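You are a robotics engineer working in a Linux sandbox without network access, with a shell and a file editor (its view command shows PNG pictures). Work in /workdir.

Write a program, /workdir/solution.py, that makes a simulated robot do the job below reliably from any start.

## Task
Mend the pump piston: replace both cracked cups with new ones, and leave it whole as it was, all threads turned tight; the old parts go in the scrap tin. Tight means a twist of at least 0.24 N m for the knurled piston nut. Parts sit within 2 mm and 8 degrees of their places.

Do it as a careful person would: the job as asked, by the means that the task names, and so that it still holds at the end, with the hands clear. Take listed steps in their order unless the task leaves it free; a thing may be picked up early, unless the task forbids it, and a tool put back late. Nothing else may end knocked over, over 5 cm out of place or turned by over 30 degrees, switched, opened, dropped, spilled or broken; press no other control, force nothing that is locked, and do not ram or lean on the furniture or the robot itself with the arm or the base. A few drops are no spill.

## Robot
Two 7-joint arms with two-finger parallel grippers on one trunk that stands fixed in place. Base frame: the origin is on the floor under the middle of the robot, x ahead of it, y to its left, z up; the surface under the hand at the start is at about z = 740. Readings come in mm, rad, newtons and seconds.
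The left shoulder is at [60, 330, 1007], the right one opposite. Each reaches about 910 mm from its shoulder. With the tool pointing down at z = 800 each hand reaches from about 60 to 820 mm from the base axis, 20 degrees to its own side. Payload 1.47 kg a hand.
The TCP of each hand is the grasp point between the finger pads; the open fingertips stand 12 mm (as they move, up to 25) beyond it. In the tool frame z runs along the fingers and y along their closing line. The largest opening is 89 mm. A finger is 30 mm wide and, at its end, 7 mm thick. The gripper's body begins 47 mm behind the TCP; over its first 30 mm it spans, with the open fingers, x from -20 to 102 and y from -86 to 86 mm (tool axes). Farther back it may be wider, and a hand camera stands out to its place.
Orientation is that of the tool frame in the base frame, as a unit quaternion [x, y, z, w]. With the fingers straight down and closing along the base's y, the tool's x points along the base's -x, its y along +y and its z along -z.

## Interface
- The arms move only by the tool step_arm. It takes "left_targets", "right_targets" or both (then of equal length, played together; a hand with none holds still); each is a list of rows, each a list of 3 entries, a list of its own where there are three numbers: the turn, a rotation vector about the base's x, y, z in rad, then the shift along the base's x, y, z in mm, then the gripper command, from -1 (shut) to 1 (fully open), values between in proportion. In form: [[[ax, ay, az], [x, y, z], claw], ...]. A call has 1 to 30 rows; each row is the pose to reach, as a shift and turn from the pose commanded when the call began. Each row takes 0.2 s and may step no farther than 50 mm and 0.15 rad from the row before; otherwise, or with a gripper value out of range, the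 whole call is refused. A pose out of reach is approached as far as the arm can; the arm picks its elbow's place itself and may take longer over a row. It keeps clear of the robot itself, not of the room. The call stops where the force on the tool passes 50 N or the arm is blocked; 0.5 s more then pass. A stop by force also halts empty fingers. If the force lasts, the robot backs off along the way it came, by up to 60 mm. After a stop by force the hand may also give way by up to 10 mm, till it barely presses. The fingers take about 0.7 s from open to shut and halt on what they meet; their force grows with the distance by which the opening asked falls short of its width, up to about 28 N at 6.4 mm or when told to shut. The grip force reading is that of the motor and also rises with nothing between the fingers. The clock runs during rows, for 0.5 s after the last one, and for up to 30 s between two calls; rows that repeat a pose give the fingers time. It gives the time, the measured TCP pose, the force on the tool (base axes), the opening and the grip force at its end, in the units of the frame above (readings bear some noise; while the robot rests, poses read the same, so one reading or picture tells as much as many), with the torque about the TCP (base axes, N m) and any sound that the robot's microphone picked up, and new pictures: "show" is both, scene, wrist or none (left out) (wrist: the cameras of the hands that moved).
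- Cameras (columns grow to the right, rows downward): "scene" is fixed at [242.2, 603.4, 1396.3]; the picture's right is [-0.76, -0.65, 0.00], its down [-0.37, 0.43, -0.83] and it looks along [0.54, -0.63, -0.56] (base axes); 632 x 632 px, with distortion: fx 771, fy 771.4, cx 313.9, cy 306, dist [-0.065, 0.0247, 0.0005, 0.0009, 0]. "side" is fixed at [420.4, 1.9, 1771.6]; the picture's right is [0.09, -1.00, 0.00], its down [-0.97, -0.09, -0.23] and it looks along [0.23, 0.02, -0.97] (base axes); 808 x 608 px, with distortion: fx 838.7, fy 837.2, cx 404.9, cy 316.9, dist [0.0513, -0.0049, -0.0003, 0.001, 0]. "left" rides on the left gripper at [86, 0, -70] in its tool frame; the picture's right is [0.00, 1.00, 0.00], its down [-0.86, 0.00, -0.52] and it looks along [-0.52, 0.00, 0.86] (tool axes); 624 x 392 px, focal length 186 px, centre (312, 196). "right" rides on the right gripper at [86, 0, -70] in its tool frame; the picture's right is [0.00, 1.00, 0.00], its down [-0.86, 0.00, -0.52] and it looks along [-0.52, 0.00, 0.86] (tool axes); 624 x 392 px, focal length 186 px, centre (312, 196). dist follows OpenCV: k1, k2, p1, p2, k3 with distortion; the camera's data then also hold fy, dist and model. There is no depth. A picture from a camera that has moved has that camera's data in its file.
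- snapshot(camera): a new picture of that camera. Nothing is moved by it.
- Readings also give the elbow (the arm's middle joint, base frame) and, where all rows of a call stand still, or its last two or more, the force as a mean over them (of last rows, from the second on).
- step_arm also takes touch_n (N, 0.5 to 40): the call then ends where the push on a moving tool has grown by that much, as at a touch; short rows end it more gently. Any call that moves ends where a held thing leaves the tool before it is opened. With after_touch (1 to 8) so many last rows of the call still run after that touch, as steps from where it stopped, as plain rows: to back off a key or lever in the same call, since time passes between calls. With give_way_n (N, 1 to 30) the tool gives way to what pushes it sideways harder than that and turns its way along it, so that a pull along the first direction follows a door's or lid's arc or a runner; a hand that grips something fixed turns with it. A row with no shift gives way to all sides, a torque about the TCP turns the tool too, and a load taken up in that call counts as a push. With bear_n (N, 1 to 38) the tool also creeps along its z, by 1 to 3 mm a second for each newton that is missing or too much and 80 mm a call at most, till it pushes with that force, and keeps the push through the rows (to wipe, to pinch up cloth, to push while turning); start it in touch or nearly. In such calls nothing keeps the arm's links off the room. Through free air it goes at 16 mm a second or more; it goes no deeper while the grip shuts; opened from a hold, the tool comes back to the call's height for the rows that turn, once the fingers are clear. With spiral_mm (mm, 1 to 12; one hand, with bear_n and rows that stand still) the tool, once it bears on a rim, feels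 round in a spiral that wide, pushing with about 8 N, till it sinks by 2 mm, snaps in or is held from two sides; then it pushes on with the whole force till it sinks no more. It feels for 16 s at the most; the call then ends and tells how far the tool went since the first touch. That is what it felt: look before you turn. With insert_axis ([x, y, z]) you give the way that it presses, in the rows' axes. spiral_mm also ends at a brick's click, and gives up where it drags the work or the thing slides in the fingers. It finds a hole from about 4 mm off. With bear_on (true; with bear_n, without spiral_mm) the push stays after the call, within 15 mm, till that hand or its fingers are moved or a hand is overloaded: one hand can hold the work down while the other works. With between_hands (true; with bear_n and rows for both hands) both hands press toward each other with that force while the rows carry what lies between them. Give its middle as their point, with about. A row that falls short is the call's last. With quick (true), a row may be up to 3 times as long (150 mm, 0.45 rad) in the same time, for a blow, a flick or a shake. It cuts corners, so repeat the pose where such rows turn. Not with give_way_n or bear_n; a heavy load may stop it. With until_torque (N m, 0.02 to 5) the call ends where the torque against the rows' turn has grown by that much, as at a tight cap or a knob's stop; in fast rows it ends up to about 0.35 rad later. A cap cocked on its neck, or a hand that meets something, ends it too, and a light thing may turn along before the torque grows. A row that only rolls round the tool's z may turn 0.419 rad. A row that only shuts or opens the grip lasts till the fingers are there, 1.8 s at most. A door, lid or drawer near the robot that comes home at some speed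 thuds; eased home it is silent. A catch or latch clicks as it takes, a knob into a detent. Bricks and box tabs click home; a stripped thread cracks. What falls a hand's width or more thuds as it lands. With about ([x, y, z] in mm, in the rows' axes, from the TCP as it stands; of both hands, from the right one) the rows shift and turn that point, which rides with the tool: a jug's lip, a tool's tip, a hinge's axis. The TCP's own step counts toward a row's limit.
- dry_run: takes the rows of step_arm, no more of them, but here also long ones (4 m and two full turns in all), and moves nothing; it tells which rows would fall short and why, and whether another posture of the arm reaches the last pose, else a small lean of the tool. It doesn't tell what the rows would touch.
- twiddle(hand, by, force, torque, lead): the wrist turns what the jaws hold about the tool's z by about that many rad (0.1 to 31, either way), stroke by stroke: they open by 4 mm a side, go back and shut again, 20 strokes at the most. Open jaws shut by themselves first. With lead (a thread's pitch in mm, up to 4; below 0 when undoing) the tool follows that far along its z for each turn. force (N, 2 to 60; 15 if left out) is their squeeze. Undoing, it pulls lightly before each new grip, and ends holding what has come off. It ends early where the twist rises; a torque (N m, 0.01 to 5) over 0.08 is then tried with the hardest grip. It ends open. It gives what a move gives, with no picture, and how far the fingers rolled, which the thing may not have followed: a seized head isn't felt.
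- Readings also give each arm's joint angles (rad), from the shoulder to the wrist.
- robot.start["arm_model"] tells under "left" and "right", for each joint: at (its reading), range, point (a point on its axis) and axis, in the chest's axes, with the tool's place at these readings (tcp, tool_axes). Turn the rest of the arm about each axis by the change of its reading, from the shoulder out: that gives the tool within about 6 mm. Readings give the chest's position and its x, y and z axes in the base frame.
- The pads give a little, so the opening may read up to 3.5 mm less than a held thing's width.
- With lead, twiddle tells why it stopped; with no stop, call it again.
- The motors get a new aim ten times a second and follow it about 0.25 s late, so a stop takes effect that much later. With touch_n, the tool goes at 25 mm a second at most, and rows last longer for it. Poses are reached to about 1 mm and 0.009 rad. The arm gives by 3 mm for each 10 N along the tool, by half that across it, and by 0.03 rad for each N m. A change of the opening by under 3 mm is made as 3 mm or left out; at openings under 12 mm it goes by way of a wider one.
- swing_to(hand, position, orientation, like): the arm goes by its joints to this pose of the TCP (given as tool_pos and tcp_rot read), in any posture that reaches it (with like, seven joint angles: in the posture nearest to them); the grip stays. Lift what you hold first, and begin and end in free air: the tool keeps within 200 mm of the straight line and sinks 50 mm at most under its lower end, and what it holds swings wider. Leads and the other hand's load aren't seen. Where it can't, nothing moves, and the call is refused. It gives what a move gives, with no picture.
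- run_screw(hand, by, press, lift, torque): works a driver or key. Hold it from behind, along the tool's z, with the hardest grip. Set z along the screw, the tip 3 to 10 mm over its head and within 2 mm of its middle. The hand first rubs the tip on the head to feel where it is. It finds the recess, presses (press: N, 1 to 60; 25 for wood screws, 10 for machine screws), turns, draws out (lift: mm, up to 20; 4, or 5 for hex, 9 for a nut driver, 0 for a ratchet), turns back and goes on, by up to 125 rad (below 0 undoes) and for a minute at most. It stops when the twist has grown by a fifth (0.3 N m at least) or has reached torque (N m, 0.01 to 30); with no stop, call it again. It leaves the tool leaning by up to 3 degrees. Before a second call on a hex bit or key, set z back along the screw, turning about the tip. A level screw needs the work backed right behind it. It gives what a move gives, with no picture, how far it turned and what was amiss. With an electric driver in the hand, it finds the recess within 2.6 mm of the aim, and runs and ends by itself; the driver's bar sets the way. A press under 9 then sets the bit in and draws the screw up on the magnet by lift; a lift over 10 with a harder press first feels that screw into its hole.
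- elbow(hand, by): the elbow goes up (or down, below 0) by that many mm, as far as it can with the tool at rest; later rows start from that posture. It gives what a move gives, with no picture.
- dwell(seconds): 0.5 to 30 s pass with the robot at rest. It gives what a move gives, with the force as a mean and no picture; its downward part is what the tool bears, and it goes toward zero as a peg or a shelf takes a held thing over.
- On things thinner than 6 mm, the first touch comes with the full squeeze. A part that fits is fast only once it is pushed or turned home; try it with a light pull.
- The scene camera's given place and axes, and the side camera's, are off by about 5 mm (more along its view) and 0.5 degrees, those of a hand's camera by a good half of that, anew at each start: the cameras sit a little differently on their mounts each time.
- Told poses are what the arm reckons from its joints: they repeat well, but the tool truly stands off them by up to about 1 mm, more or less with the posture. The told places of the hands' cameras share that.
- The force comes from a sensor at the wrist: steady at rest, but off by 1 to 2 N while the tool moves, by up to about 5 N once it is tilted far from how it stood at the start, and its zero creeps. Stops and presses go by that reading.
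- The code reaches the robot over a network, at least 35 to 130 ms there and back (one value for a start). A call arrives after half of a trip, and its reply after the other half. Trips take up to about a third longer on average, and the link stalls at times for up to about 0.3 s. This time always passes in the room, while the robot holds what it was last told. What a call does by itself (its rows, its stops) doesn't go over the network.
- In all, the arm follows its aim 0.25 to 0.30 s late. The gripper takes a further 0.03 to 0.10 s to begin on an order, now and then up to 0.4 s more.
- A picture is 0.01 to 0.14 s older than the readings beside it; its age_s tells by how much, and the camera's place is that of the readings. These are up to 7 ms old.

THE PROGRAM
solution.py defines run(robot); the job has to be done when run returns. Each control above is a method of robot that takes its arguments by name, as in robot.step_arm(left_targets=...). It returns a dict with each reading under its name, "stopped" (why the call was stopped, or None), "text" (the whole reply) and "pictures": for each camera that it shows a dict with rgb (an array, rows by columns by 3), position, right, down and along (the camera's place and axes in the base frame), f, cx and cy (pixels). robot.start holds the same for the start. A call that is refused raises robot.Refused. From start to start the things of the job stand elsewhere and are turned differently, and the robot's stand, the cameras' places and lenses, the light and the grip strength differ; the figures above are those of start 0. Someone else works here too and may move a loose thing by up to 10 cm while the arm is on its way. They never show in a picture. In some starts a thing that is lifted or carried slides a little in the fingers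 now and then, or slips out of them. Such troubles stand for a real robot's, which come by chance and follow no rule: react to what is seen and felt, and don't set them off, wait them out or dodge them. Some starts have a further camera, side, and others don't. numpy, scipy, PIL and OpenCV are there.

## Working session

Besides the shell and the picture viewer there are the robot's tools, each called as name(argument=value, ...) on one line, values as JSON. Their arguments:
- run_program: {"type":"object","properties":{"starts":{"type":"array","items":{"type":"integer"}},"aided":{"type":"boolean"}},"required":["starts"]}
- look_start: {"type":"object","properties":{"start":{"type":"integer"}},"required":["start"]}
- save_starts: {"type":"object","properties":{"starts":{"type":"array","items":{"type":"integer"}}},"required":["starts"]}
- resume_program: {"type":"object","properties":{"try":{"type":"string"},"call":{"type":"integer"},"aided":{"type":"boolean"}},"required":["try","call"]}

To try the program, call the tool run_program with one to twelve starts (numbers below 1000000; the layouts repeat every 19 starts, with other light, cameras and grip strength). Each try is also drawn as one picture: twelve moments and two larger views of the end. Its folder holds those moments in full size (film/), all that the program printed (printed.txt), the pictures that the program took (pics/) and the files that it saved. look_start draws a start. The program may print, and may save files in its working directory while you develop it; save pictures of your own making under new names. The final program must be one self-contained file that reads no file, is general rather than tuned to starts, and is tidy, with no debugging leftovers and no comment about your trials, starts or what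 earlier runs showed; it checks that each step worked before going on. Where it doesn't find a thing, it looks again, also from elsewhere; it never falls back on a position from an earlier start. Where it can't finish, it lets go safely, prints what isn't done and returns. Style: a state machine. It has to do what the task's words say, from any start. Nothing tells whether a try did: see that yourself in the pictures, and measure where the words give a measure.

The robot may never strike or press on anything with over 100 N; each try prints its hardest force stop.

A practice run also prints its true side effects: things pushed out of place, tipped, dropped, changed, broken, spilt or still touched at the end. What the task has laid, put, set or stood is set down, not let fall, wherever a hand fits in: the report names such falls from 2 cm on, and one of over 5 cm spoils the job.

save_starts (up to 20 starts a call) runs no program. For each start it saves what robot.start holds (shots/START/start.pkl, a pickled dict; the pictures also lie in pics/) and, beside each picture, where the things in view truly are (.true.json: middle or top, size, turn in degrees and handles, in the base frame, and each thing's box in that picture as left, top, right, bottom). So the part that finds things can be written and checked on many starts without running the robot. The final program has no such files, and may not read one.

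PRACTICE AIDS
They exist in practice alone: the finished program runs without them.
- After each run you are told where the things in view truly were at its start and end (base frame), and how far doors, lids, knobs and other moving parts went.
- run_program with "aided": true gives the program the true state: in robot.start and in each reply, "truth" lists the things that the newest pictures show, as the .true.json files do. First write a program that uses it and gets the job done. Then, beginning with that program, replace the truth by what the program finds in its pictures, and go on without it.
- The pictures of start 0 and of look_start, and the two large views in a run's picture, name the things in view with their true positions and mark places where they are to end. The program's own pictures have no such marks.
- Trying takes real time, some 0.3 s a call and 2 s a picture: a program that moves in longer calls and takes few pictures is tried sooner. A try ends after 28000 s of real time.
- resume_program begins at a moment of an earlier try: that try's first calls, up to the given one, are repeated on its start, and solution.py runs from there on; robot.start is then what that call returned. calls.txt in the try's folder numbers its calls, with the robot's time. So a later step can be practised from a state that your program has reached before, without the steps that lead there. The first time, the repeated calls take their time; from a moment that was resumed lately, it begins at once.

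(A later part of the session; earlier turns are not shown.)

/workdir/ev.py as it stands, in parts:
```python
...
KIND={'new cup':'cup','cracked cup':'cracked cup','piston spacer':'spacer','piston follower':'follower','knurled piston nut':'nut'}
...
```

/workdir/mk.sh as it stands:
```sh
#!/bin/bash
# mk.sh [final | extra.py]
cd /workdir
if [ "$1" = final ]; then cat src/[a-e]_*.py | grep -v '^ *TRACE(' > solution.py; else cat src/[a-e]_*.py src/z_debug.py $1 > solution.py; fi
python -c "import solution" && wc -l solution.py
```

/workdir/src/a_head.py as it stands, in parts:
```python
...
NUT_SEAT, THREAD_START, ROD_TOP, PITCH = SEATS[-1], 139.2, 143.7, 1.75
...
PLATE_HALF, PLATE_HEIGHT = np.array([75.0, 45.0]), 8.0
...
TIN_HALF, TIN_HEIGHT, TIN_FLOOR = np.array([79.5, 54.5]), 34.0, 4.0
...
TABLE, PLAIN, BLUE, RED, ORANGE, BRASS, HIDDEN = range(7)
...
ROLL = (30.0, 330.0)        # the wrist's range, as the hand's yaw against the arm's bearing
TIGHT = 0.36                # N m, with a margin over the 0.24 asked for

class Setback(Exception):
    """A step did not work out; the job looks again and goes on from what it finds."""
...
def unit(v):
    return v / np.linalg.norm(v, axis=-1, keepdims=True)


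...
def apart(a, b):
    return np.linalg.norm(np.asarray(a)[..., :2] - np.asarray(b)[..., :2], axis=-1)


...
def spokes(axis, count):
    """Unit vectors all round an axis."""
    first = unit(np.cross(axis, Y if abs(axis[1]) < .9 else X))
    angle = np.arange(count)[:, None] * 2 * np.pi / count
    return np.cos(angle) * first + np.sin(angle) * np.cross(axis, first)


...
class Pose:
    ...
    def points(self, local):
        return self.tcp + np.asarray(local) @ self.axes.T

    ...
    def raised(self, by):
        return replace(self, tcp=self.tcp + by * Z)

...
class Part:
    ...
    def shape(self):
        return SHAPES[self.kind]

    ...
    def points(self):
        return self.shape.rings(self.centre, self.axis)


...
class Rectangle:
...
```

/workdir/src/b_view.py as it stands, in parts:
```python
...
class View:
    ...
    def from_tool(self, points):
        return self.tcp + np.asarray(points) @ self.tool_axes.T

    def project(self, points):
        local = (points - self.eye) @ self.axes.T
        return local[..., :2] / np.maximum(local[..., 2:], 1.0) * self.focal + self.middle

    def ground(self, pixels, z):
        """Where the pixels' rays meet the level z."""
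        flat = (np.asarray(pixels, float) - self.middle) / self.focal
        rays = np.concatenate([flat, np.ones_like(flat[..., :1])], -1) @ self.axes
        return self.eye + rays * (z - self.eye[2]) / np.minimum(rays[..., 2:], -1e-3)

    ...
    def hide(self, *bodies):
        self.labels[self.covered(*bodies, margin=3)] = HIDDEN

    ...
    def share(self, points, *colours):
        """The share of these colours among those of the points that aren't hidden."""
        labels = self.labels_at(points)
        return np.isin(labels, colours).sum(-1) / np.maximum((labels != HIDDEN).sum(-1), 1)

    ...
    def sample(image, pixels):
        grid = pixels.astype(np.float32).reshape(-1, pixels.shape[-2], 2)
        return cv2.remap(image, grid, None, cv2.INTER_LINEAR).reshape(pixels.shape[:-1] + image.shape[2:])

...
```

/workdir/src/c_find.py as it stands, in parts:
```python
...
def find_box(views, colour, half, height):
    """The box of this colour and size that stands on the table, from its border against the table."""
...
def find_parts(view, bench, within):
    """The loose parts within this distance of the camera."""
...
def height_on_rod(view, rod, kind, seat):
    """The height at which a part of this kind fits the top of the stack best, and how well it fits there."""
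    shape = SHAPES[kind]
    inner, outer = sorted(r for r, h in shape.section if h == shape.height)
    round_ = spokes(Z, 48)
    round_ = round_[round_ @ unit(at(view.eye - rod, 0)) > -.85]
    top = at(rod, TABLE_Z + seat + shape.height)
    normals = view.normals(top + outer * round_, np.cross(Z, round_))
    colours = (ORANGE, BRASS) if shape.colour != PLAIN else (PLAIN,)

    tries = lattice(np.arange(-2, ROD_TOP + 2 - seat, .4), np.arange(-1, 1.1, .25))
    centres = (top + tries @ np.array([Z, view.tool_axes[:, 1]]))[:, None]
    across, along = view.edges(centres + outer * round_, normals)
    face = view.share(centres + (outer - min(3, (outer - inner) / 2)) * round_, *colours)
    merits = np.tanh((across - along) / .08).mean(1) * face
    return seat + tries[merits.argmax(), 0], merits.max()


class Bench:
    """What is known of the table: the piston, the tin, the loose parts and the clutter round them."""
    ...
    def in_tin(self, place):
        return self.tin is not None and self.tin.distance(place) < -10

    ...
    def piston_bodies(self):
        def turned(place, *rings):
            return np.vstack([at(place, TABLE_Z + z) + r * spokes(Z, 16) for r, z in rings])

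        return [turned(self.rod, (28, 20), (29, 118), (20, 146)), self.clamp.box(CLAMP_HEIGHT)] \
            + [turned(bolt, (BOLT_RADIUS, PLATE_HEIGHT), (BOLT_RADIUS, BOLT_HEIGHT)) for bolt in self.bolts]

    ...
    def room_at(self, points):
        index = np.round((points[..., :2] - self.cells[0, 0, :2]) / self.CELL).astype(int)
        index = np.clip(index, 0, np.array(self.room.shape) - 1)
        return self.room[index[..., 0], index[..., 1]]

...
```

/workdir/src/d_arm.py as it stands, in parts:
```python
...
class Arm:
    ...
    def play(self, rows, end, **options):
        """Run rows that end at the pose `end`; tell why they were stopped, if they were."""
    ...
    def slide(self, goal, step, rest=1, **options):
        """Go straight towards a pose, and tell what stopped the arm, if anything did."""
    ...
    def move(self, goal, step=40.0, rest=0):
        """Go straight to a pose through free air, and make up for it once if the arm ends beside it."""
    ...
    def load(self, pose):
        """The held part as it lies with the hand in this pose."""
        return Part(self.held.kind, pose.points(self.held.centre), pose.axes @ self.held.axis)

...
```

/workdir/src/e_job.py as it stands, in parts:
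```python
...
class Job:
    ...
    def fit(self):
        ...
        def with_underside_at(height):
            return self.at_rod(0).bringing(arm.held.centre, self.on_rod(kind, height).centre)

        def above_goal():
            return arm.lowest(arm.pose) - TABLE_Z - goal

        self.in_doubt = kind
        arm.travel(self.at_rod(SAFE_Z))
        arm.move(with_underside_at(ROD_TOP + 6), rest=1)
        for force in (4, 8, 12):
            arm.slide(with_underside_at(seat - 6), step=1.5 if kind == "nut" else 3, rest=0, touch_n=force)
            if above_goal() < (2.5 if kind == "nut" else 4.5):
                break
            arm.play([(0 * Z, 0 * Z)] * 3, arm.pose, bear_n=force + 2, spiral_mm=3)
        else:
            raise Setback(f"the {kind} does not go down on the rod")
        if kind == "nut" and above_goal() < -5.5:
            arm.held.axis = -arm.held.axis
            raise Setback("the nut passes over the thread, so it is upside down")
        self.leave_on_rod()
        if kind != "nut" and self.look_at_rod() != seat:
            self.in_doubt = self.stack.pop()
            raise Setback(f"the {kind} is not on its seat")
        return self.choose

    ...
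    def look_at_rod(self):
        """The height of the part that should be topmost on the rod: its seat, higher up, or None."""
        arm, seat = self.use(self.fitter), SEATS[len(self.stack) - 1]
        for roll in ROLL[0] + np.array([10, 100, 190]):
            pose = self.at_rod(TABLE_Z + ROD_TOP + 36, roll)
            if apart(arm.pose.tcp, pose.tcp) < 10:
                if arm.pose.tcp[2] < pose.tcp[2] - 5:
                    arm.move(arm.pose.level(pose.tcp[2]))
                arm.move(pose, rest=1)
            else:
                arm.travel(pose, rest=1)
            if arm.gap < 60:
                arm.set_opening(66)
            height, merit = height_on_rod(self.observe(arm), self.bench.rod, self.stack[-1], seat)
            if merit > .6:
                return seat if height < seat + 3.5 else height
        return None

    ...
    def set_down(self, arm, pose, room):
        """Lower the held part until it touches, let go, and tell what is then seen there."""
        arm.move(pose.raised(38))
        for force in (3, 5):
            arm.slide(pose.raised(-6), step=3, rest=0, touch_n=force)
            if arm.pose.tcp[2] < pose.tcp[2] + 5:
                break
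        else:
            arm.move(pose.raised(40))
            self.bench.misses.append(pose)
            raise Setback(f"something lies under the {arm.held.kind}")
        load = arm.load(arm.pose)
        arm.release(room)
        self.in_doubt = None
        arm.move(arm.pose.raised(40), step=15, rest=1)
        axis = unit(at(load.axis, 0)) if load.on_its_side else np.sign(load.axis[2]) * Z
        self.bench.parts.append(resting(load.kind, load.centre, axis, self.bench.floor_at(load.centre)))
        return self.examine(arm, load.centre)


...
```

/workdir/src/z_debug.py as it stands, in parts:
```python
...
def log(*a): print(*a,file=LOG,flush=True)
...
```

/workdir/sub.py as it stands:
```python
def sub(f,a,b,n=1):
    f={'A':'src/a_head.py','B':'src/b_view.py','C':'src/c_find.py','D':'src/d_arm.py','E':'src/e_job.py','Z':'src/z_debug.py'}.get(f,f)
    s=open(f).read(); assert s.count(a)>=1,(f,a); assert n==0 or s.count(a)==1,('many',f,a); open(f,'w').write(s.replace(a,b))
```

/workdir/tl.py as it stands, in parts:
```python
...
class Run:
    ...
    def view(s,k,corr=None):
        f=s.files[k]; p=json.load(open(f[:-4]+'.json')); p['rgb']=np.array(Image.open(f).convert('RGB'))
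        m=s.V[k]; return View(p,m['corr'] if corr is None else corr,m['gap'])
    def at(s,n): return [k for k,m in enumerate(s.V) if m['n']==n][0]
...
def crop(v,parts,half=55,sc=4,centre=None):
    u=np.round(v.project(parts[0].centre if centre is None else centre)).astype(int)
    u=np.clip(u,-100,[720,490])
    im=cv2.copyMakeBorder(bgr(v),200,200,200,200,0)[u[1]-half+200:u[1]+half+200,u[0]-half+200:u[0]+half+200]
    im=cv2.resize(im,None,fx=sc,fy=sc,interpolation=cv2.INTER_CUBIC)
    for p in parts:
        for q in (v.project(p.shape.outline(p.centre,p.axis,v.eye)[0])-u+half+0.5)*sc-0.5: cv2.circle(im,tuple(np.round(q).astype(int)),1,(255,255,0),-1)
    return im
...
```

```bash
cd /workdir && grep -E "held|touch_n" runs/011_start2/log.txt | cut -c1-150 | head -14
```

```text
  88 t=149.8 r step n2 d=[0.0, 0.0, 6.0] w=0.00 p=[600.1, -10.2, 917.6] F=[0.0, 0.0, -1.1] Tz=0.0 g=35.1/27.2 j7=-2.81 el=1213 {'touch_n': 14}  
  90 look right ('held', 'nut', [600.2, -10.0, 916.3], 'TRUE knurled piston nut [600.0, -10.0, 916.0] tilt 0 yaw 148.0 z [909.0, 924.0]')
  92 look right ('held', 'nut', [460.0, -80.0, 916.3], 'TRUE knurled piston nut [459.0, -80.0, 915.0] tilt 0 yaw 150.0 z [908.0, 923.0]')
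  94 t=158.0 r step n15 d=[0.0, 0.0, -44.0] w=0.00 p=[459.5, -79.4, 772.5] F=[0.4, -0.5, 0.2] Tz=0.0 g=35.1/28.0 j7=-2.86 el=1261 {'touch_n': 3} stopp
  95 t=159.1 r step n4 d=[0.5, -0.6, -11.3] w=0.00 p=[459.8, -79.5, 772.5] F=[-0.1, -0.9, 0.1] Tz=0.01 g=35.1/28.0 j7=-2.86 el=1261 {'touch_n': 5} sto
  99 look right ('held', 'nut', [460.0, -80.0, 916.3], 'TRUE knurled piston nut [459.0, -80.0, 910.0] tilt 0 yaw 110.0 z [903.0, 918.0]')
 101 t=168.7 r step n15 d=[0.0, 0.0, -44.0] w=0.00 p=[459.9, -79.4, 775.4] F=[0.2, -0.3, -0.1] Tz=0.02 g=35.1/27.8 j7=-2.15 el=1262 {'touch_n': 3} sto
 102 t=169.9 r step n5 d=[0.1, -0.6, -14.2] w=0.00 p=[459.9, -79.4, 775.4] F=[-0.2, -0.5, 0.6] Tz=0.02 g=35.1/27.8 j7=-2.15 el=1262 {'touch_n': 5} sto
 106 look right ('held', 'nut', [460.0, -80.0, 916.3], 'TRUE knurled piston nut [460.0, -79.0, 908.0] tilt 0 yaw 70.0 z [900.0, 915.0]')
 108 t=179.4 r step n15 d=[0.0, 0.0, -44.0] w=0.00 p=[460.6, -79.4, 775.7] F=[0.3, -0.2, -0.1] Tz=0.0 g=35.1/28.5 j7=-1.46 el=1262 {'touch_n': 3} stop
 109 t=180.5 r step n5 d=[-0.6, -0.6, -14.5] w=0.01 p=[460.7, -79.4, 775.7] F=[-0.2, -0.4, 0.3] Tz=0.0 g=35.1/27.9 j7=-1.46 el=1262 {'touch_n': 5} sto
 113 look right ('held', 'nut', [460.0, -80.0, 916.3], 'TRUE knurled piston nut [460.0, -80.0, 908.0] tilt 0 yaw 29.0 z [900.0, 915.0]')
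 115 t=190.4 r step n15 d=[0.0, 0.0, -44.0] w=0.00 p=[459.9, -79.3, 775.3] F=[0.1, -0.2, 0.3] Tz=0.02 g=35.1/28.1 j7=-0.75 el=1262 {'touch_n': 3} stop
 116 t=191.5 r step n5 d=[0.1, -0.7, -14.1] w=0.00 p=[459.9, -79.4, 775.3] F=[-0.2, -0.4, 0.5] Tz=0.02 g=35.1/27.7 j7=-0.75 el=1262 {'touch_n': 5} sto
```

```bash
cd /workdir && grep -h "spiral_mm" runs/0*/log.txt | cut -c1-520 | tail -5; cat > t10.py <<'E'
from tl import *
from collections import defaultdict
from ev import KIND
G=defaultdict(list)
for d in sorted(glob.glob('runs/010*')+glob.glob('runs/009*')):
    R=Run(d); rod=R.meta['rod']
    for k,m in enumerate(R.V):
        if m['held'] is not None or m['gap']<60: continue
        p=json.load(open(R.files[k][:-4]+'.json'))
        if abs(p['position'][2]-(740+143.7+36+70.2))>3: continue
        v=R.view(k)
        if apart(v.tcp,rod)>3: continue
        on=sorted([t for t in m['truth'] if t['name'] in KIND and apart(t['centre'],rod)<8],key=lambda t:t['centre'][2])
        top=KIND[on[-1]['name']] if on else 'none'; z=on[-1]['foot_top_z'][0]-740 if on else 0
        if z>82: continue
        h,me=height_on_rod(v,rod,'spacer',79)
        r=spokes(Z,48); r=r[r@unit(at(v.eye-rod,0))>.5]
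        wall=v.share(at(rod,740+79+23-4)+19.2*r,BRASS); face=v.share(at(rod,740+102)+14*spokes(Z,48),BRASS)
        G[top].append((round(float(me),2),round(float(wall),2),round(float(face),2)))
        if top=='none': G['none asked cups'].append([round(float(height_on_rod(v,rod,c,75)[1]),2) for c in ('cup','cracked cup')])
for k,g in sorted(G.items()): print(k,g)
E
python t10.py
```

```text
 214 t=337.1 r step n3 d=[0.0, 0.0, 0.0] w=0.00 p=[651.2, -10.0, 836.9] F=[1.1, 0.4, 1.0] Tz=0.0 g=50.8/18.7 j7=-2.56 el=1161 {'bear_n': 6, 'spiral_mm': 3} stopped in row 3 (right hand): it sank and bears again, or is held from two sides; the commanded pose is now the measured one ['the right tool went since the first touch: [0.0, -0.1, -3.6]']
 218 t=350.9 r step n3 d=[0.0, 0.0, 0.0] w=0.00 p=[600.6, -109.0, 854.5] F=[-2.7, -5.6, 3.1] Tz=-0.06 g=37.1/28.1 j7=-2.62 el=1231 {'bear_n': 6, 'spiral_mm': 3}  ['the right tool went since the first touch: [1.1, 0.1, -0.7]']
 271 t=413.1 r step n3 d=[0.0, 0.0, 0.0] w=0.00 p=[647.9, -9.0, 855.8] F=[1.5, -0.5, -1.3] Tz=0.0 g=37.2/28.0 j7=-2.53 el=1170 {'bear_n': 6, 'spiral_mm': 3} stopped in row 3 (right hand): it sank and bears again, or is held from two sides; the commanded pose is now the measured one ['the right tool went since the first touch: [-0.8, -0.8, 0.0]']
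 293 t=442.6 r step n3 d=[0.0, 0.0, 0.0] w=0.00 p=[650.5, -7.8, 866.9] F=[-0.1, -0.1, 1.1] Tz=0.0 g=50.4/16.6 j7=-2.51 el=1164 {'bear_n': 6, 'spiral_mm': 3} stopped in row 3 (right hand): it sank and bears again, or is held from two sides; the commanded pose is now the measured one ['the right tool went since the first touch: [1.3, 0.6, -19.6]']
cracked cup [(-0.0, 0.0, 0.0), (0.09, 0.0, 0.0), (-0.0, 0.0, 0.0), (-0.0, 0.0, 0.0), (-0.0, 0.0, 0.0), (-0.0, 0.0, 0.0), (0.07, 0.0, 0.0), (-0.0, 0.0, 0.0), (-0.0, 0.0, 0.0), (0.0, 0.0, 0.0)]
cup [(0.62, 0.0, 0.0), (0.67, 0.0, 0.0), (0.63, 0.0, 0.0), (0.63, 0.0, 0.0), (0.59, 0.0, 0.0)]
spacer [(0.95, 0.75, 0.73), (0.85, 0.81, 0.73), (0.96, 0.56, 0.73), (0.99, 0.81, 0.75), (0.97, 0.75, 0.75), (0.99, 0.44, 0.75), (0.99, 0.75, 0.73), (0.99, 0.88, 0.75), (0.96, 0.81, 0.75), (0.84, 0.94, 0.73), (0.98, 0.88, 0.75), (0.96, 0.94, 0.75), (0.97, 0.88, 0.75), (0.91, 0.88, 0.75), (0.96, 0.94, 0.75)]
```

```bash
cd /workdir && python - <<'E'
from sub import sub
sub('C','''    colours = (ORANGE, BRASS) if shape.colour != PLAIN else (PLAIN,)

''','''
''')
sub('C','''    face = view.share(centres + (outer - min(3, (outer - inner) / 2)) * round_, *colours)
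    merits = np.tanh((across - along) / .08).mean(1) * face
''','''    face = centres + (outer - min(3, (outer - inner) / 2)) * round_
    alike = (PLAIN,) if shape.colour == PLAIN else (ORANGE, BRASS)
    colour = .3 * view.share(face, shape.colour) + .7 * view.share(face, *alike)
    merits = np.tanh((across - along) / .08).mean(1) * colour
''')
sub('E','if merit > .6:','if merit > .55:')
sub('A','TIGHT = 0.36 ','SLIDE = 10.0                # a part may have slid this far down between the fingers\nTIGHT = 0.36 ')
sub('E','''        arm.move(with_underside_at(ROD_TOP + 6), rest=1)
        for force in (4, 8, 12):
            arm.slide(with_underside_at(seat - 6), step=1.5 if kind == "nut" else 3, rest=0, touch_n=force)
            if above_goal() < (2.5 if kind == "nut" else 4.5):
                break
            arm.play([(0 * Z, 0 * Z)] * 3, arm.pose, bear_n=force + 2, spiral_mm=3)
        else:
            raise Setback(f"the {kind} does not go down on the rod")
''','''        arm.move(with_underside_at(ROD_TOP + SLIDE + 2), rest=1)
        for force in (4, 7, 10):
            arm.slide(with_underside_at(seat - 6), step=1.5 if kind == "nut" else 3, rest=0, touch_n=force)
            if above_goal() < 2.5:
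                break
            if above_goal() > SLIDE or force == 4 and kind == "nut":
                arm.play([(0 * Z, 0 * Z)] * 3, arm.pose, bear_n=force + 2, spiral_mm=3)
        if above_goal() > SLIDE:
            raise Setback(f"the {kind} does not go down on the rod")
''')
sub('E','''        for force in (3, 5):
            arm.slide(pose.raised(-6), step=3, rest=0, touch_n=force)
            if arm.pose.tcp[2] < pose.tcp[2] + 5:
                break
        else:
''','''        for force in (3, 5):
            arm.slide(pose.raised(-6), step=3, rest=0, touch_n=force)
            if arm.pose.tcp[2] < pose.tcp[2] + 3:
                break
        if arm.pose.tcp[2] > pose.tcp[2] + SLIDE + 2:
''')
E
./mk.sh x_flip.py
```

```text
1494 solution.py
```

run_program(starts=[2], aided=true)

```text
start 2: the program ran to its end; ended at 2715 s after 1458 calls; force stops 0; side effects: none; picture: runs/012_start2/film.png
truly, at the start (base frame, mm): new cup middle [477.0, 23.0, 747.0], turned -108.0 degrees; piston spacer middle [600.0, -10.0, 830.0], turned -90.0 degrees; new cup middle [599.0, 219.0, 747.0], turned -17.0 degrees; piston follower middle [600.0, -10.0, 857.0], turned -90.0 degrees; knurled piston nut middle [600.0, -10.0, 876.0], turned -90.0 degrees; cracked cup middle [600.0, -10.0, 822.0], turned -90.0 degrees; cracked cup middle [600.0, -10.0, 849.0], turned -90.0 degrees; scrap top [680.0, -240.0, 744.0], turned -90.0 degrees
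truly, at the end (base frame, mm): new cup middle [600.0, -10.0, 849.0], turned -54.0 degrees; piston spacer middle [600.0, -10.0, 830.0], turned 55.0 degrees; new cup middle [599.0, -10.0, 822.0], turned 34.0 degrees; piston follower middle [420.0, -4.0, 757.0], turned -161.0 degrees; knurled piston nut middle [439.0, -119.0, 758.0], turned -180.0 degrees; cracked cup middle [681.0, -280.0, 751.0], turned -166.0 degrees; cracked cup middle [681.0, -201.0, 751.0], turned -169.0 degrees; scrap top [680.0, -240.0, 744.0], turned -90.0 degrees
  call 112 ['heard: thud']
[call 112] setback the follower slipped out of the right hand
after step 0 [('cup', [0.0, 0.0, 1.0]), ('nut', [0.0, 0.0, 1.0]), ('nut', [0.0, 1.0, 0.0]), ('follower', [-0.3, 1.0, 0.0]), ('spacer', [-0.3, 1.0, 0.0]), ('cup', [0.0, 0.0, 1.0])]
   truth [('ew cup', 0), ('spacer', 90), ('ew cup', 0), ('llower', 90), ('on nut', 90), ('ed cup', 0), ('ed cup', 0)]
no flip plan nut
after step 1 [('nut', [0.0, 0.0, 1.0]), ('nut', [0.0, 1.0, 0.0]), ('follower', [-0.0, -0.0, -1.0]), ('spacer', [-0.0, -0.0, -1.0]), ('cup', [0.0, 0.0, 1.0]), ('cup', [0.0, 0.0, 1.0])]
   truth [('ew cup', 0), ('spacer', 180), ('ew cup', 0), ('llower', 180), ('on nut', 90), ('ed cup', 0), ('ed cup', 0)]
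[call 477] Setback in fetch: no hand gets at the follower
[call 1004] Setback in fetch: the follower is not to be seen
[call 1045] Setback in fetch: the follower is not to be seen
[call 1086] Setback in fetch: the follower is not to be seen
[call 1127] Setback in fetch: the follower is not to be seen
[call 1168] Setback in fetch: the follower is not to be seen
[call 1209] Setback in fetch: the follower is not to be seen
[call 1250] Setback in fetch: the follower is not to be seen
[call 1291] Setback in fetch: the follower is not to be seen
[call 1332] Setback in fetch: the follower is not to be seen
[call 1373] Setback in fetch: the follower is not to be seen
[call 1414] Setback in fetch: the follower is not to be seen
[call 1455] Setback in fetch: the follower is not to be seen
all last):
  File "solution.py", line 1459, in run
    MAIN(job) if 'MAIN' in globals() else job.run()
    ~~~~^^^^^
  File "solution.py", line 1494, in MAIN
    job.run()
    ~~~~~~~^^
  File "solution.py", line 883, in run
    print("The piston is mended." if self.done else f"Not done: {self.what_is_left()}.")
                                                                 ~~~~~~~~~~~~~~~~~^^
  File "solution.py", line 893, in what_is_left
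    left += [f"{self.owed} cracked cup(s) off the rod but not in the tin"] * (self.owed > 0)
            ~~~~~~~~~~~~~~~~~~~~~~~~~~~~~~~~~~~~~~~~~~~~~~~~~~~~~~~~~~~~~~~^~~~~~~~~~~~~~~~~
TypeError: can't multiply sequence by non-int of type 'numpy.bool'

fitter right rod [600.2, -9.9] calls 1458 looks 475 steps 127 clock 2714.8
```

```bash
cd /workdir && cat > lg.sh <<'E'
#!/bin/bash
# lg.sh run from to : condensed log between calls
awk -v a=$2 -v b=$3 '{ if ($1 ~ /^[0-9]+$/) n=$1; if (n>=a && n<=b) print }' runs/$1/log.txt | sed -e 's/np.float64//g' -e 's/the force on the tool changed by as much as was asked/TOUCH/' -e 's/; the commanded pose is now the measured one//' -e "s/'//g" -e 's/\.0\b//g' -e 's/piston //g' -e 's/knurled //g'
E
chmod +x lg.sh; ./lg.sh 012_start2 180 500 | grep -E "==|PICK|SETB|held|touch_n.*TOUCH" | cut -c1-170 | head -90
```

```text
  PICK nut [460.4, -80, 747.5] [0, 0, 1] 0.70 TRUE nut [460, -80, 747] tilt 0 yaw 151 z [740, 755]
== park [] owed 0 doubt None
 192 look left (held, nut, [440, -120, 928.7], TRUE nut [441, -120, 929] tilt 85 yaw -178 z [906, 952])
 194 t=312.8 l step n15 d=[0, 0, -44] w=0.00 p=[440.1, -98, 766.6] F=[-0.3, -0.3, -0.6] Tz=0.06 g=35.7/28 j7=-2.61 el=1223 {touch_n: 3} stopped in row 15 (left hand): TOU
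== FLIP follower [545.4, -180.3, 751.5] [0, 0, 1] (left, 30, -85, (3.5803084666382006))
  PICK follower [545.6, -180.3, 751.5] [0, 0, 1] 0.96 TRUE follower [544, -180, 751] tilt 0 yaw -87 z [740, 763]
== park [] owed 0 doubt None
 214 look left (held, follower, [520, -220, 928.8], TRUE follower [522, -224, 926] tilt 85 yaw 9 z [906, 947])
 216 t=352.2 l step n15 d=[0, 0, -44] w=0.00 p=[516.4, -197.6, 768.6] F=[-0.1, -0.8, -0.4] Tz=0.1 g=30/26.9 j7=-2.44 el=1146 {touch_n: 3} stopped in row 15 (left hand): T
== FLIP spacer [379.8, -18.3, 751.5] [0, 0, 1] (left, 30, -85, (72.57817848835637))
  PICK spacer [379.4, -19, 751.5] [0, 0, 1] 0.93 TRUE spacer [380, -20, 751] tilt 0 yaw -60 z [740, 763]
== park [] owed 0 doubt None
 232 look left (held, spacer, [400, -240, 928.8], TRUE spacer [401, -239, 930] tilt 85 yaw 7 z [902, 957])
 234 t=383.6 l step n15 d=[0, 0, -44] w=0.00 p=[395.4, -217.8, 766.8] F=[-0.1, -1.1, -0.6] Tz=0.07 g=38.7/27.7 j7=-2.77 el=1201 {touch_n: 3} stopped in row 15 (left hand)
== FLIP cup [478.8, 23.9, 747.5] [0, 0, 1] (left, 30, -85, (33.850184679836524))
  PICK cup [478.5, 24.1, 747.5] [0, 0, 1] 0.90 TRUE new cup [477, 23, 747] tilt 0 yaw -108 z [740, 755]
== park [] owed 0 doubt None
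 249 look left (held, cup, [420, 0, 929.6], TRUE new cup [421, 1, 931] tilt 85 yaw 1 z [894, 968])
 251 t=417.8 l step n15 d=[0, 0, -44] w=0.00 p=[417.1, 20.7, 769.6] F=[-0.3, -0.7, -0.3] Tz=0.06 g=48/15.4 j7=-2.73 el=1263 {touch_n: 3} stopped in row 15 (left hand): TO
== FLIP nut [887.2, -232.9, 747.5] [0, 0, 1] None
== FLIP follower [520.2, -223.3, 759.1] [-0.26, 0.97, 0] (right, 0, -55, (-255.00000000000003))
  PICK follower [520.9, -223.6, 759.1] [-0.26, 0.97, 0] 0.58 TRUE follower [521, -224, 759] tilt 90 yaw 10 z [740, 777]
== park [] owed 0 doubt None
 280 look right (held, follower, [440, 100, 921.6], TRUE follower [439, 101, 921] tilt 145 yaw 176 z [900, 943])
 282 t=489.6 r step n15 d=[0, 0, -44] w=0.00 p=[439.8, 89.7, 772.1] F=[0.9, -0.8, 0.2] Tz=0.09 g=39.6/28 j7=-2.72 el=1166 {touch_n: 3} stopped in row 15 (right hand): TOU
== FLIP spacer [404.4, -237.6, 759.2] [-0.26, 0.97, 0] (left, 0, -55, (105))
  PICK spacer [401.8, -236.9, 759.2] [-0.26, 0.97, 0] 0.78 TRUE spacer [403, -237, 759] tilt 90 yaw 11 z [732, 785]
== park [] owed 0 doubt None
 300 look left (held, spacer, [520, -220, 921.6], TRUE spacer [521, -220, 923] tilt 145 yaw 41 z [898, 947])
 302 t=524.6 l step n15 d=[0, 0, -44] w=0.00 p=[517.9, -207.9, 772.8] F=[-0.4, -0.7, -0.4] Tz=0.08 g=38.7/28 j7=-1.15 el=1083 {touch_n: 3} stopped in row 15 (left hand): 
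== FLIP cup [424.1, -34.5, 747.5] [0, 0, 1] (right, 30, -85, (-60.93796387538871))
  PICK cup [425.6, -36, 747.5] [0, 0, 1] 0.86 TRUE new cup [425, -35, 747] tilt 0 yaw -43 z [740, 755]
== park [] owed 0 doubt None
 321 look right (held, cup, [460, 200, 929.6], TRUE new cup [460, 201, 930] tilt 85 yaw -42 z [897, 963])
 323 t=560.7 r step n15 d=[0, 0, -44] w=0.00 p=[451, 182, 771.4] F=[1, 0.1, 0.8] Tz=0.09 g=48/15 j7=-1.83 el=1101 {touch_n: 3} stopped in row 15 (right hand): TOUCH; the 
== fetch [] owed 0 doubt None
== fetch [] owed 0 doubt None
  PICK cup [599.7, 217.9, 747.5] [0, 0, 1] 0.99 TRUE new cup [599, 219, 747] tilt 0 yaw -17 z [740, 755]
== park [] owed 0 doubt None
 368 look left (held, cup, [440, -20, 918.2], TRUE new cup [440, -20, 918] tilt 0 yaw 2 z [910, 925])
 370 t=639.5 l step n15 d=[0, 0, -44] w=0.00 p=[439.3, -20.8, 766] F=[0, 0.1, 0.6] Tz=0.01 g=48.3/11.7 j7=-1.11 el=1178 {touch_n: 3} stopped in row 15 (left hand): TOUCH;
== fetch [] owed 0 doubt None
  PICK cup [441, -20.5, 747.5] [0, 0, 1] 0.95 TRUE new cup [440, -20, 747] tilt 0 yaw 2 z [740, 755]
== fit [] owed 0 doubt None
 388 t=672.7 r step n7 d=[0, 0, -20.9] w=0.00 p=[600.5, -9.6, 840.8] F=[1.8, 0.2, -1.2] Tz=0 g=48/12.8 j7=-2.82 el=1169 {touch_n: 4} stopped in row 7 (right hand): TOUCH;
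== fetch [cup] owed 0 doubt None
  PICK spacer [521.4, -214.7, 751.5] [0, 0, 1] 0.83 TRUE spacer [520, -214, 751] tilt 180 yaw 47 z [740, 763]
== fit [cup] owed 0 doubt None
 405 t=702.2 r step n22 d=[0, 0, -65] w=0.00 p=[600.2, -10.3, 879.7] F=[1.2, 0.8, -2.5] Tz=0 g=38.4/27.7 j7=-2.67 el=1203 {touch_n: 4} stopped in row 20 (right hand): TOU
 406 t=710.2 r step n3 d=[0, 0, 0] w=0.00 p=[601.3, -10, 855] F=[-0.8, -0.4, 1.7] Tz=0.02 g=38.4/27.5 j7=-2.67 el=1195 {bear_n: 6, spiral_mm: 3} stopped in row 3 (right h
 407 t=711.4 r step n2 d=[-1.1, 0.1, -5.5] w=0.01 p=[600.8, -9.8, 854.9] F=[0.2, -0.3, -1.2] Tz=0.01 g=38.4/27.3 j7=-2.67 el=1198 {touch_n: 7} stopped in row 2 (right han
== fetch [cup, spacer] owed 0 doubt None
  PICK cup [474.8, 226.8, 747.5] [0, 0, 1] 0.97 TRUE new cup [475, 227, 747] tilt 0 yaw -105 z [740, 755]
== park [cup, spacer] owed 0 doubt None
 425 look left (held, cup, [440, -20, 918.2], TRUE new cup [440, -19, 918] tilt 0 yaw -84 z [910, 925])
 427 t=743.9 l step n15 d=[0, 0, -44] w=0.00 p=[439.9, -19.4, 765.9] F=[-0.2, 0, 0.5] Tz=0.01 g=48/12 j7=-1.04 el=1145 {touch_n: 3} stopped in row 15 (left hand): TOUCH; 
== fetch [cup, spacer] owed 0 doubt None
  PICK cup [441.7, -19.1, 747.5] [0, 0, 1] 0.97 TRUE new cup [441, -19, 747] tilt 0 yaw -85 z [740, 755]
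== fit [cup, spacer] owed 0 doubt None
 444 t=772.7 r step n20 d=[0, 0, -59.7] w=0.00 p=[601, -9.7, 867.2] F=[0.4, -0.3, 0.2] Tz=0.01 g=48.3/11.4 j7=-2.59 el=1207 {touch_n: 4} stopped in row 20 (right hand): T
== fetch [cup, spacer, cup] owed 0 doubt None
  PICK follower [441.6, 81.9, 751.5] [-0, -0, -1] 0.86 TRUE follower [442, 82, 751] tilt 180 yaw -171 z [740, 763]
== park [cup, spacer, cup] owed 0 doubt None
 461 look left (held, follower, [420, 0, 928.8], TRUE follower [421, 1, 930] tilt 95 yaw -168 z [903, 958])
 463 t=804.2 l step n15 d=[0, 0, -44] w=0.00 p=[417.7, 22.4, 765.8] F=[-0.9, -0.5, -0.3] Tz=0.09 g=38.7/28 j7=-0.94 el=1117 {touch_n: 3} stopped in row 15 (left hand): TO
== fetch [cup, spacer, cup] owed 0 doubt None
== fetch [cup, spacer, cup] owed 0 doubt None
== fetch [cup, spacer, cup] owed 0 doubt None
!! SETBACK no hand gets at the follower
== recover [cup, spacer, cup] owed 0 doubt None
== fetch [cup, spacer, cup] owed 0 doubt None
== fetch [cup, spacer, cup] owed 0 doubt None
```

```bash
cd /workdir && ./lg.sh 012_start2 463 500 | grep -E "==|BENCH|look" | cut -c1-260 | head -24; cat > t11.py <<'E'
from tl import *
from ev import KIND
R=Run('runs/012_start2'); ims=[]
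for k,m in enumerate(R.V):
    if m['n']>520: break
    T=[t for t in m['truth'] if t['name'] in KIND and t['centre'][2]<770 and t['tilt']>30]
    if not T: continue
    v=R.view(k)
    for t in T:
        c=np.array(t['centre'],float)
        if np.linalg.norm(c-v.eye)<190:
            im=crop(v,[],half=45,sc=3,centre=c)
            cv2.putText(im,f"{m['n']} {t['name'][-6:]} {t['tilt']}",(2,14),0,.5,(255,255,255),1); ims.append(im)
print(len(ims))
ims=ims[:18]; ims+=[ims[0]*0]*(-len(ims)%6)
cv2.imwrite('o.png',np.vstack([np.hstack(ims[i:i+6]) for i in range(0,len(ims),6)]))
E
python t11.py
```

```text
 466 look left 
  BENCH ([666.4, -227.9], 89) [(cracked cup, 717.5, -206.7, -1, 0.57, 0.28), (cracked cup, 681.8, -280.4, 1, 0.79, 0.68), (cracked cup, 679.5, -202.2, 1, 0.94, 0.47), (nut, 438.6, -118.3, 0, 0.55, 0.65), (follower, 420.8, 0.2, 0, 0, 0)] 1.6s
== fetch [cup, spacer, cup] owed 0 doubt None
 472 look right 
  BENCH ([681.5, -239.5], 90) [(cracked cup, 717.5, -206.7, -1, 0.57, 0.28), (cracked cup, 681.8, -280.4, 1, 0.79, 0.68), (cracked cup, 679.5, -202.2, 1, 0.94, 0.47), (nut, 438.6, -118.3, 0, 0.55, 0.65)] 0.2s
== fetch [cup, spacer, cup] owed 0 doubt None
 475 look right 
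  BENCH ([679.4, -240], 90) [(cracked cup, 717.5, -206.7, -1, 0.57, 0.28), (cracked cup, 681.8, -280.4, 1, 0.79, 0.68), (cracked cup, 679.5, -202.2, 1, 0.94, 0.47), (nut, 438.6, -118.3, 0, 0.55, 0.65)] 0.2s
 477 look right 
  BENCH ([679, -232.2], 89) [(cracked cup, 717.5, -206.7, -1, 0.57, 0.28), (cracked cup, 681.8, -280.4, 1, 0.79, 0.68), (nut, 438.6, -118.3, 0, 0.55, 0.65), (cracked cup, 681.6, -201.7, 1, 0.92, 0.92)] 0.2s
== fetch [cup, spacer, cup] owed 0 doubt None
== recover [cup, spacer, cup] owed 0 doubt None
 480 look right 
  BENCH ([679.4, -240.1], 90) [(cracked cup, 681.8, -280.4, 1, 0.79, 0.68), (nut, 438.6, -118.3, 0, 0.55, 0.65), (cracked cup, 681.6, -201.7, 1, 0.92, 1)] 0.2s
== fetch [cup, spacer, cup] owed 0 doubt None
 483 look right 
  BENCH ([673.4, -241.2], 89) [(cracked cup, 681.8, -280.4, 1, 0.79, 0.68), (nut, 438.6, -118.3, 0, 0.55, 0.65), (cracked cup, 681.6, -201.7, 1, 0.92, 1)] 0.9s
 486 look right 
  BENCH ([677.5, -239.5], 90) [(cracked cup, 681.8, -280.4, 1, 0.79, 0.68), (nut, 438.6, -118.3, 0, 0.55, 0.65), (cracked cup, 681.6, -201.7, 1, 0.92, 1)] 0.2s
 488 look right 
  BENCH ([678.4, -242], 90) [(cracked cup, 681.8, -280.4, 1, 0.79, 0.68), (nut, 438.6, -118.3, 0, 0.55, 0.65), (cracked cup, 681.6, -201.7, 1, 0.92, 1)] 0.2s
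 490 look right 
  BENCH ([681.6, -238.3], 90) [(cracked cup, 681.8, -280.4, 1, 0.79, 0.68), (nut, 438.6, -118.3, 0, 0.55, 0.65), (cracked cup, 681.6, -201.7, 1, 0.92, 1)] 1.4s
 493 look right 
29
```

View /workdir/o.png

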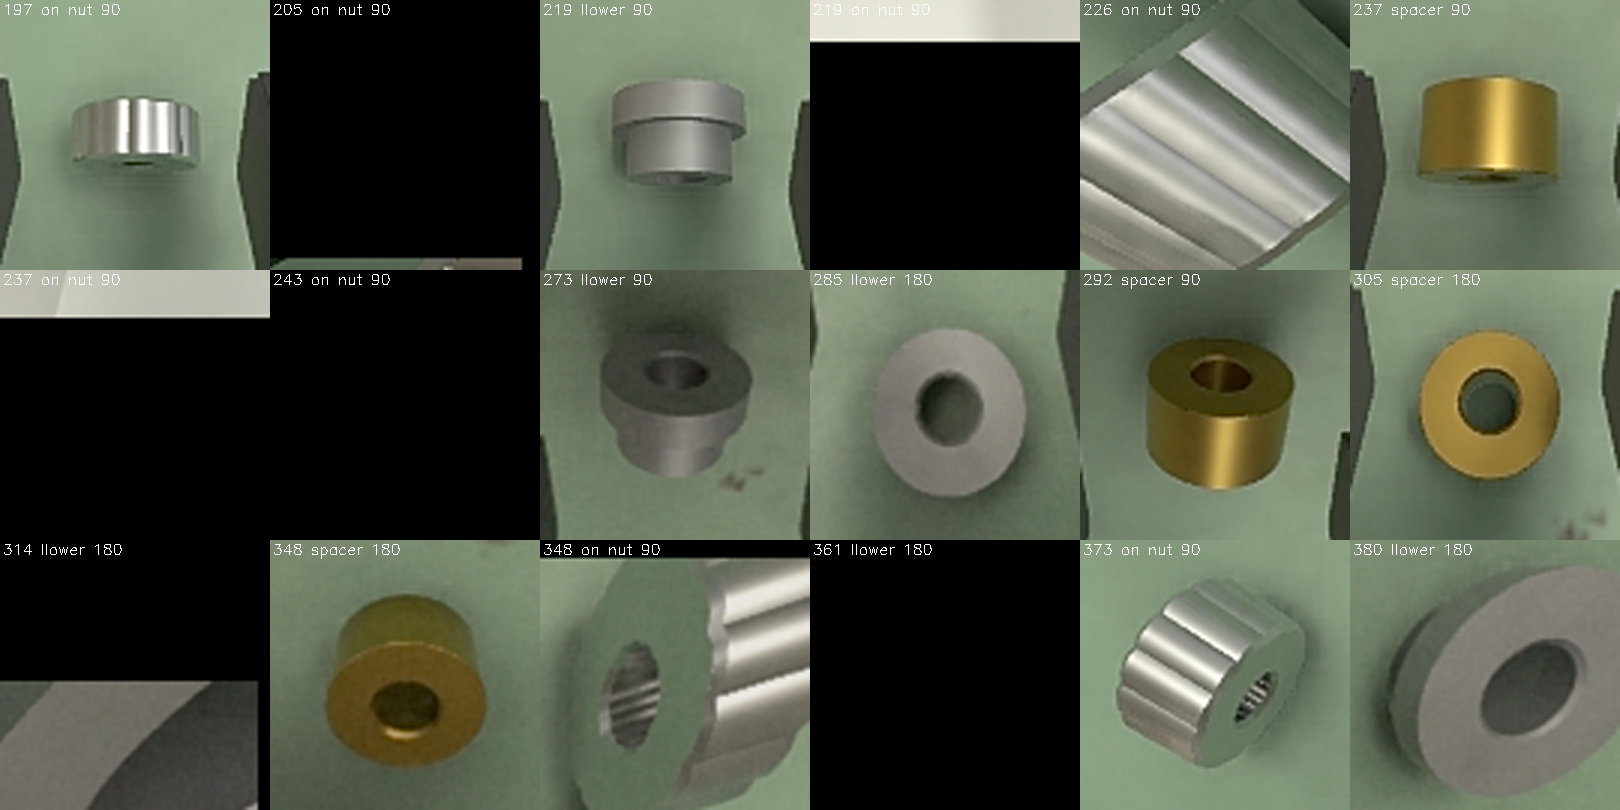

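```bash
cd /workdir && python - <<'E'
from sub import sub
sub('E','self.scrapped += seen is not None and bench.in_tin(seen.centre)','if seen is not None and bench.in_tin(seen.centre):\n                        self.scrapped += 1')
E
cat > ds.py <<'E'
"""labelled blobs -> ds.pkl"""
from tl import *
from multiprocessing import Pool
cv2.setNumThreads(1)
KIND={'new cup':'cup','cracked cup':'cracked cup','piston spacer':'spacer','piston follower':'follower','knurled piston nut':'nut'}
def ori(kind,tilt):
    o='up' if tilt<40 else 'down' if tilt>140 else 'side'
    return 'up' if o=='down' and kind in('nut','spacer') else o
def prep(R,k,b):
    m=R.V[k]; v=R.view(k); v.hide(*b.piston_bodies())
    if m['held'] is not None: v.hide(v.from_tool(Part(*m['held']).points()))
    return v
def bench_of(R):
    b=Bench(); b.rod=R.meta['rod']; b.plate=Rectangle(b.rod[:2],R.meta['fixture'][1],PLATE_HALF); b.room=R.meta['room']; b.stack=[]; return b
def one(d):
    R=Run(d); out=[]; b=bench_of(R); got=[]
    import builtins
    def ident(view,pixels,kinds,floor,*a): got.append((pixels,kinds,floor))
    find_parts.__globals__['identify']=ident
    for k,m in enumerate(R.V):
        if not m['corr'].any() or ('012' in d and m['n']>640): continue
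        v=prep(R,k,b); b.tin=find_box([v],RED,TIN_HALF,TIN_HEIGHT) or b.tin
        got.clear(); find_parts(v,b,450)
        T=[t for mm in R.V[k:k+1] for t in mm['truth'] if t['name'] in KIND and t['centre'][2]<775]
        for pixels,kinds,floor in got:
            c=pixels.mean(0); t=min(T,key=lambda t:np.linalg.norm(v.project(np.array(t['centre'],float))-c),default=None)
            if t is not None and apart(v.ground(c,t['centre'][2]),t['centre'])>26: t=None
            if t is not None and KIND[t['name']] not in kinds: t=None
            out.append(dict(d=d,k=k,n=m['n'],pixels=pixels,kinds=kinds,floor=floor,tin=b.tin and (b.tin.centre,b.tin.yaw),truth=t and (KIND[t['name']],ori(KIND[t['name']],t['tilt']),np.array(t['centre'],float),t['tilt']),
                 dist=np.linalg.norm(v.ground(c,750)-v.eye),place=v.ground(c,750),room=float(b.room_at(v.ground(c,750)))))
    return out
if __name__=='__main__':
    D=sorted(sum([glob.glob(f'runs/{a}*') for a in sys.argv[1:]],[]))
    O=sum(Pool(2).map(one,D),[]); pickle.dump(O,open('ds.pkl','wb'))
    from collections import Counter
    print(sorted(Counter((o['truth'][:2] if o['truth'] else ('ghost','clutter' if o['room']<20 else ''),'near' if o['dist']<200 else 'far') for o in O).items()))
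E
time python ds.py 009 010 012
```

```text
[((('cracked cup', 'up'), 'far'), 504), ((('cracked cup', 'up'), 'near'), 75), ((('cup', 'up'), 'far'), 760), ((('cup', 'up'), 'near'), 54), ((('follower', 'down'), 'far'), 13), ((('follower', 'down'), 'near'), 7), ((('follower', 'side'), 'far'), 43), ((('follower', 'side'), 'near'), 19), ((('follower', 'up'), 'far'), 251), ((('follower', 'up'), 'near'), 64), ((('ghost', ''), 'far'), 413), ((('ghost', ''), 'near'), 111), ((('ghost', 'clutter'), 'far'), 236), ((('ghost', 'clutter'), 'near'), 6), ((('nut', 'side'), 'far'), 62), ((('nut', 'side'), 'near'), 24), ((('nut', 'up'), 'far'), 331), ((('nut', 'up'), 'near'), 84), ((('spacer', 'side'), 'far'), 15), ((('spacer', 'side'), 'near'), 7), ((('spacer', 'up'), 'far'), 95), ((('spacer', 'up'), 'near'), 29)]
real	1m6.374s
user	1m52.384s
sys	0m5.036s
```

```bash
cd /workdir && cat > t12.py <<'E'
from ds import *
import random
O=pickle.load(open('ds.pkl','rb')); random.seed(1)
G=[o for o in O if o['truth'] is None and o['room']>=20]
print('sizes',np.percentile([len(o['pixels'])*(o['dist']/186)**2 for o in G],(10,25,50,75,90)).round())
T=[o for o in O if o['truth']]
print('true sizes',np.percentile([len(o['pixels'])*(o['dist']/186)**2 for o in T],(0,1,5,25,50,75,95,100)).round())
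RS={}; ims=[]
for o in random.sample(G,50):
    R=RS.setdefault(o['d'],None) or Run(o['d']); RS[o['d']]=R
    v=prep(R,o['k'],bench_of(R)); im=bgr(v); im[v.labels==HIDDEN]=(im[v.labels==HIDDEN]*.6+(60,0,60)).astype(np.uint8)
    m=np.zeros(im.shape[:2],np.uint8); m[o['pixels'][:,1],o['pixels'][:,0]]=1
    u=o['pixels'].mean(0).astype(int); P=lambda a:cv2.resize(cv2.copyMakeBorder(a,40,40,40,40,0)[u[1]:u[1]+80,u[0]:u[0]+80],None,fx=2,fy=2,interpolation=0)
    im=P(im); cv2.drawContours(im,cv2.findContours(P(m),cv2.RETR_LIST,1)[0],-1,(0,255,255),1)
    cv2.putText(im,f"{o['place'][0]:.0f},{o['place'][1]:.0f} d{o['dist']:.0f}",(2,12),0,.45,(255,255,255),1); ims.append(im)
cv2.imwrite('o.png',np.vstack([np.hstack(ims[i:i+10]) for i in range(0,50,10)]))
E
python t12.py
```

```text
sizes [  53.  127.  270.  816. 1947.]
true sizes [1.2000e+01 1.2500e+02 6.1700e+02 1.5420e+03 2.2190e+03 3.1890e+03
 6.0330e+03 1.2192e+04]
```

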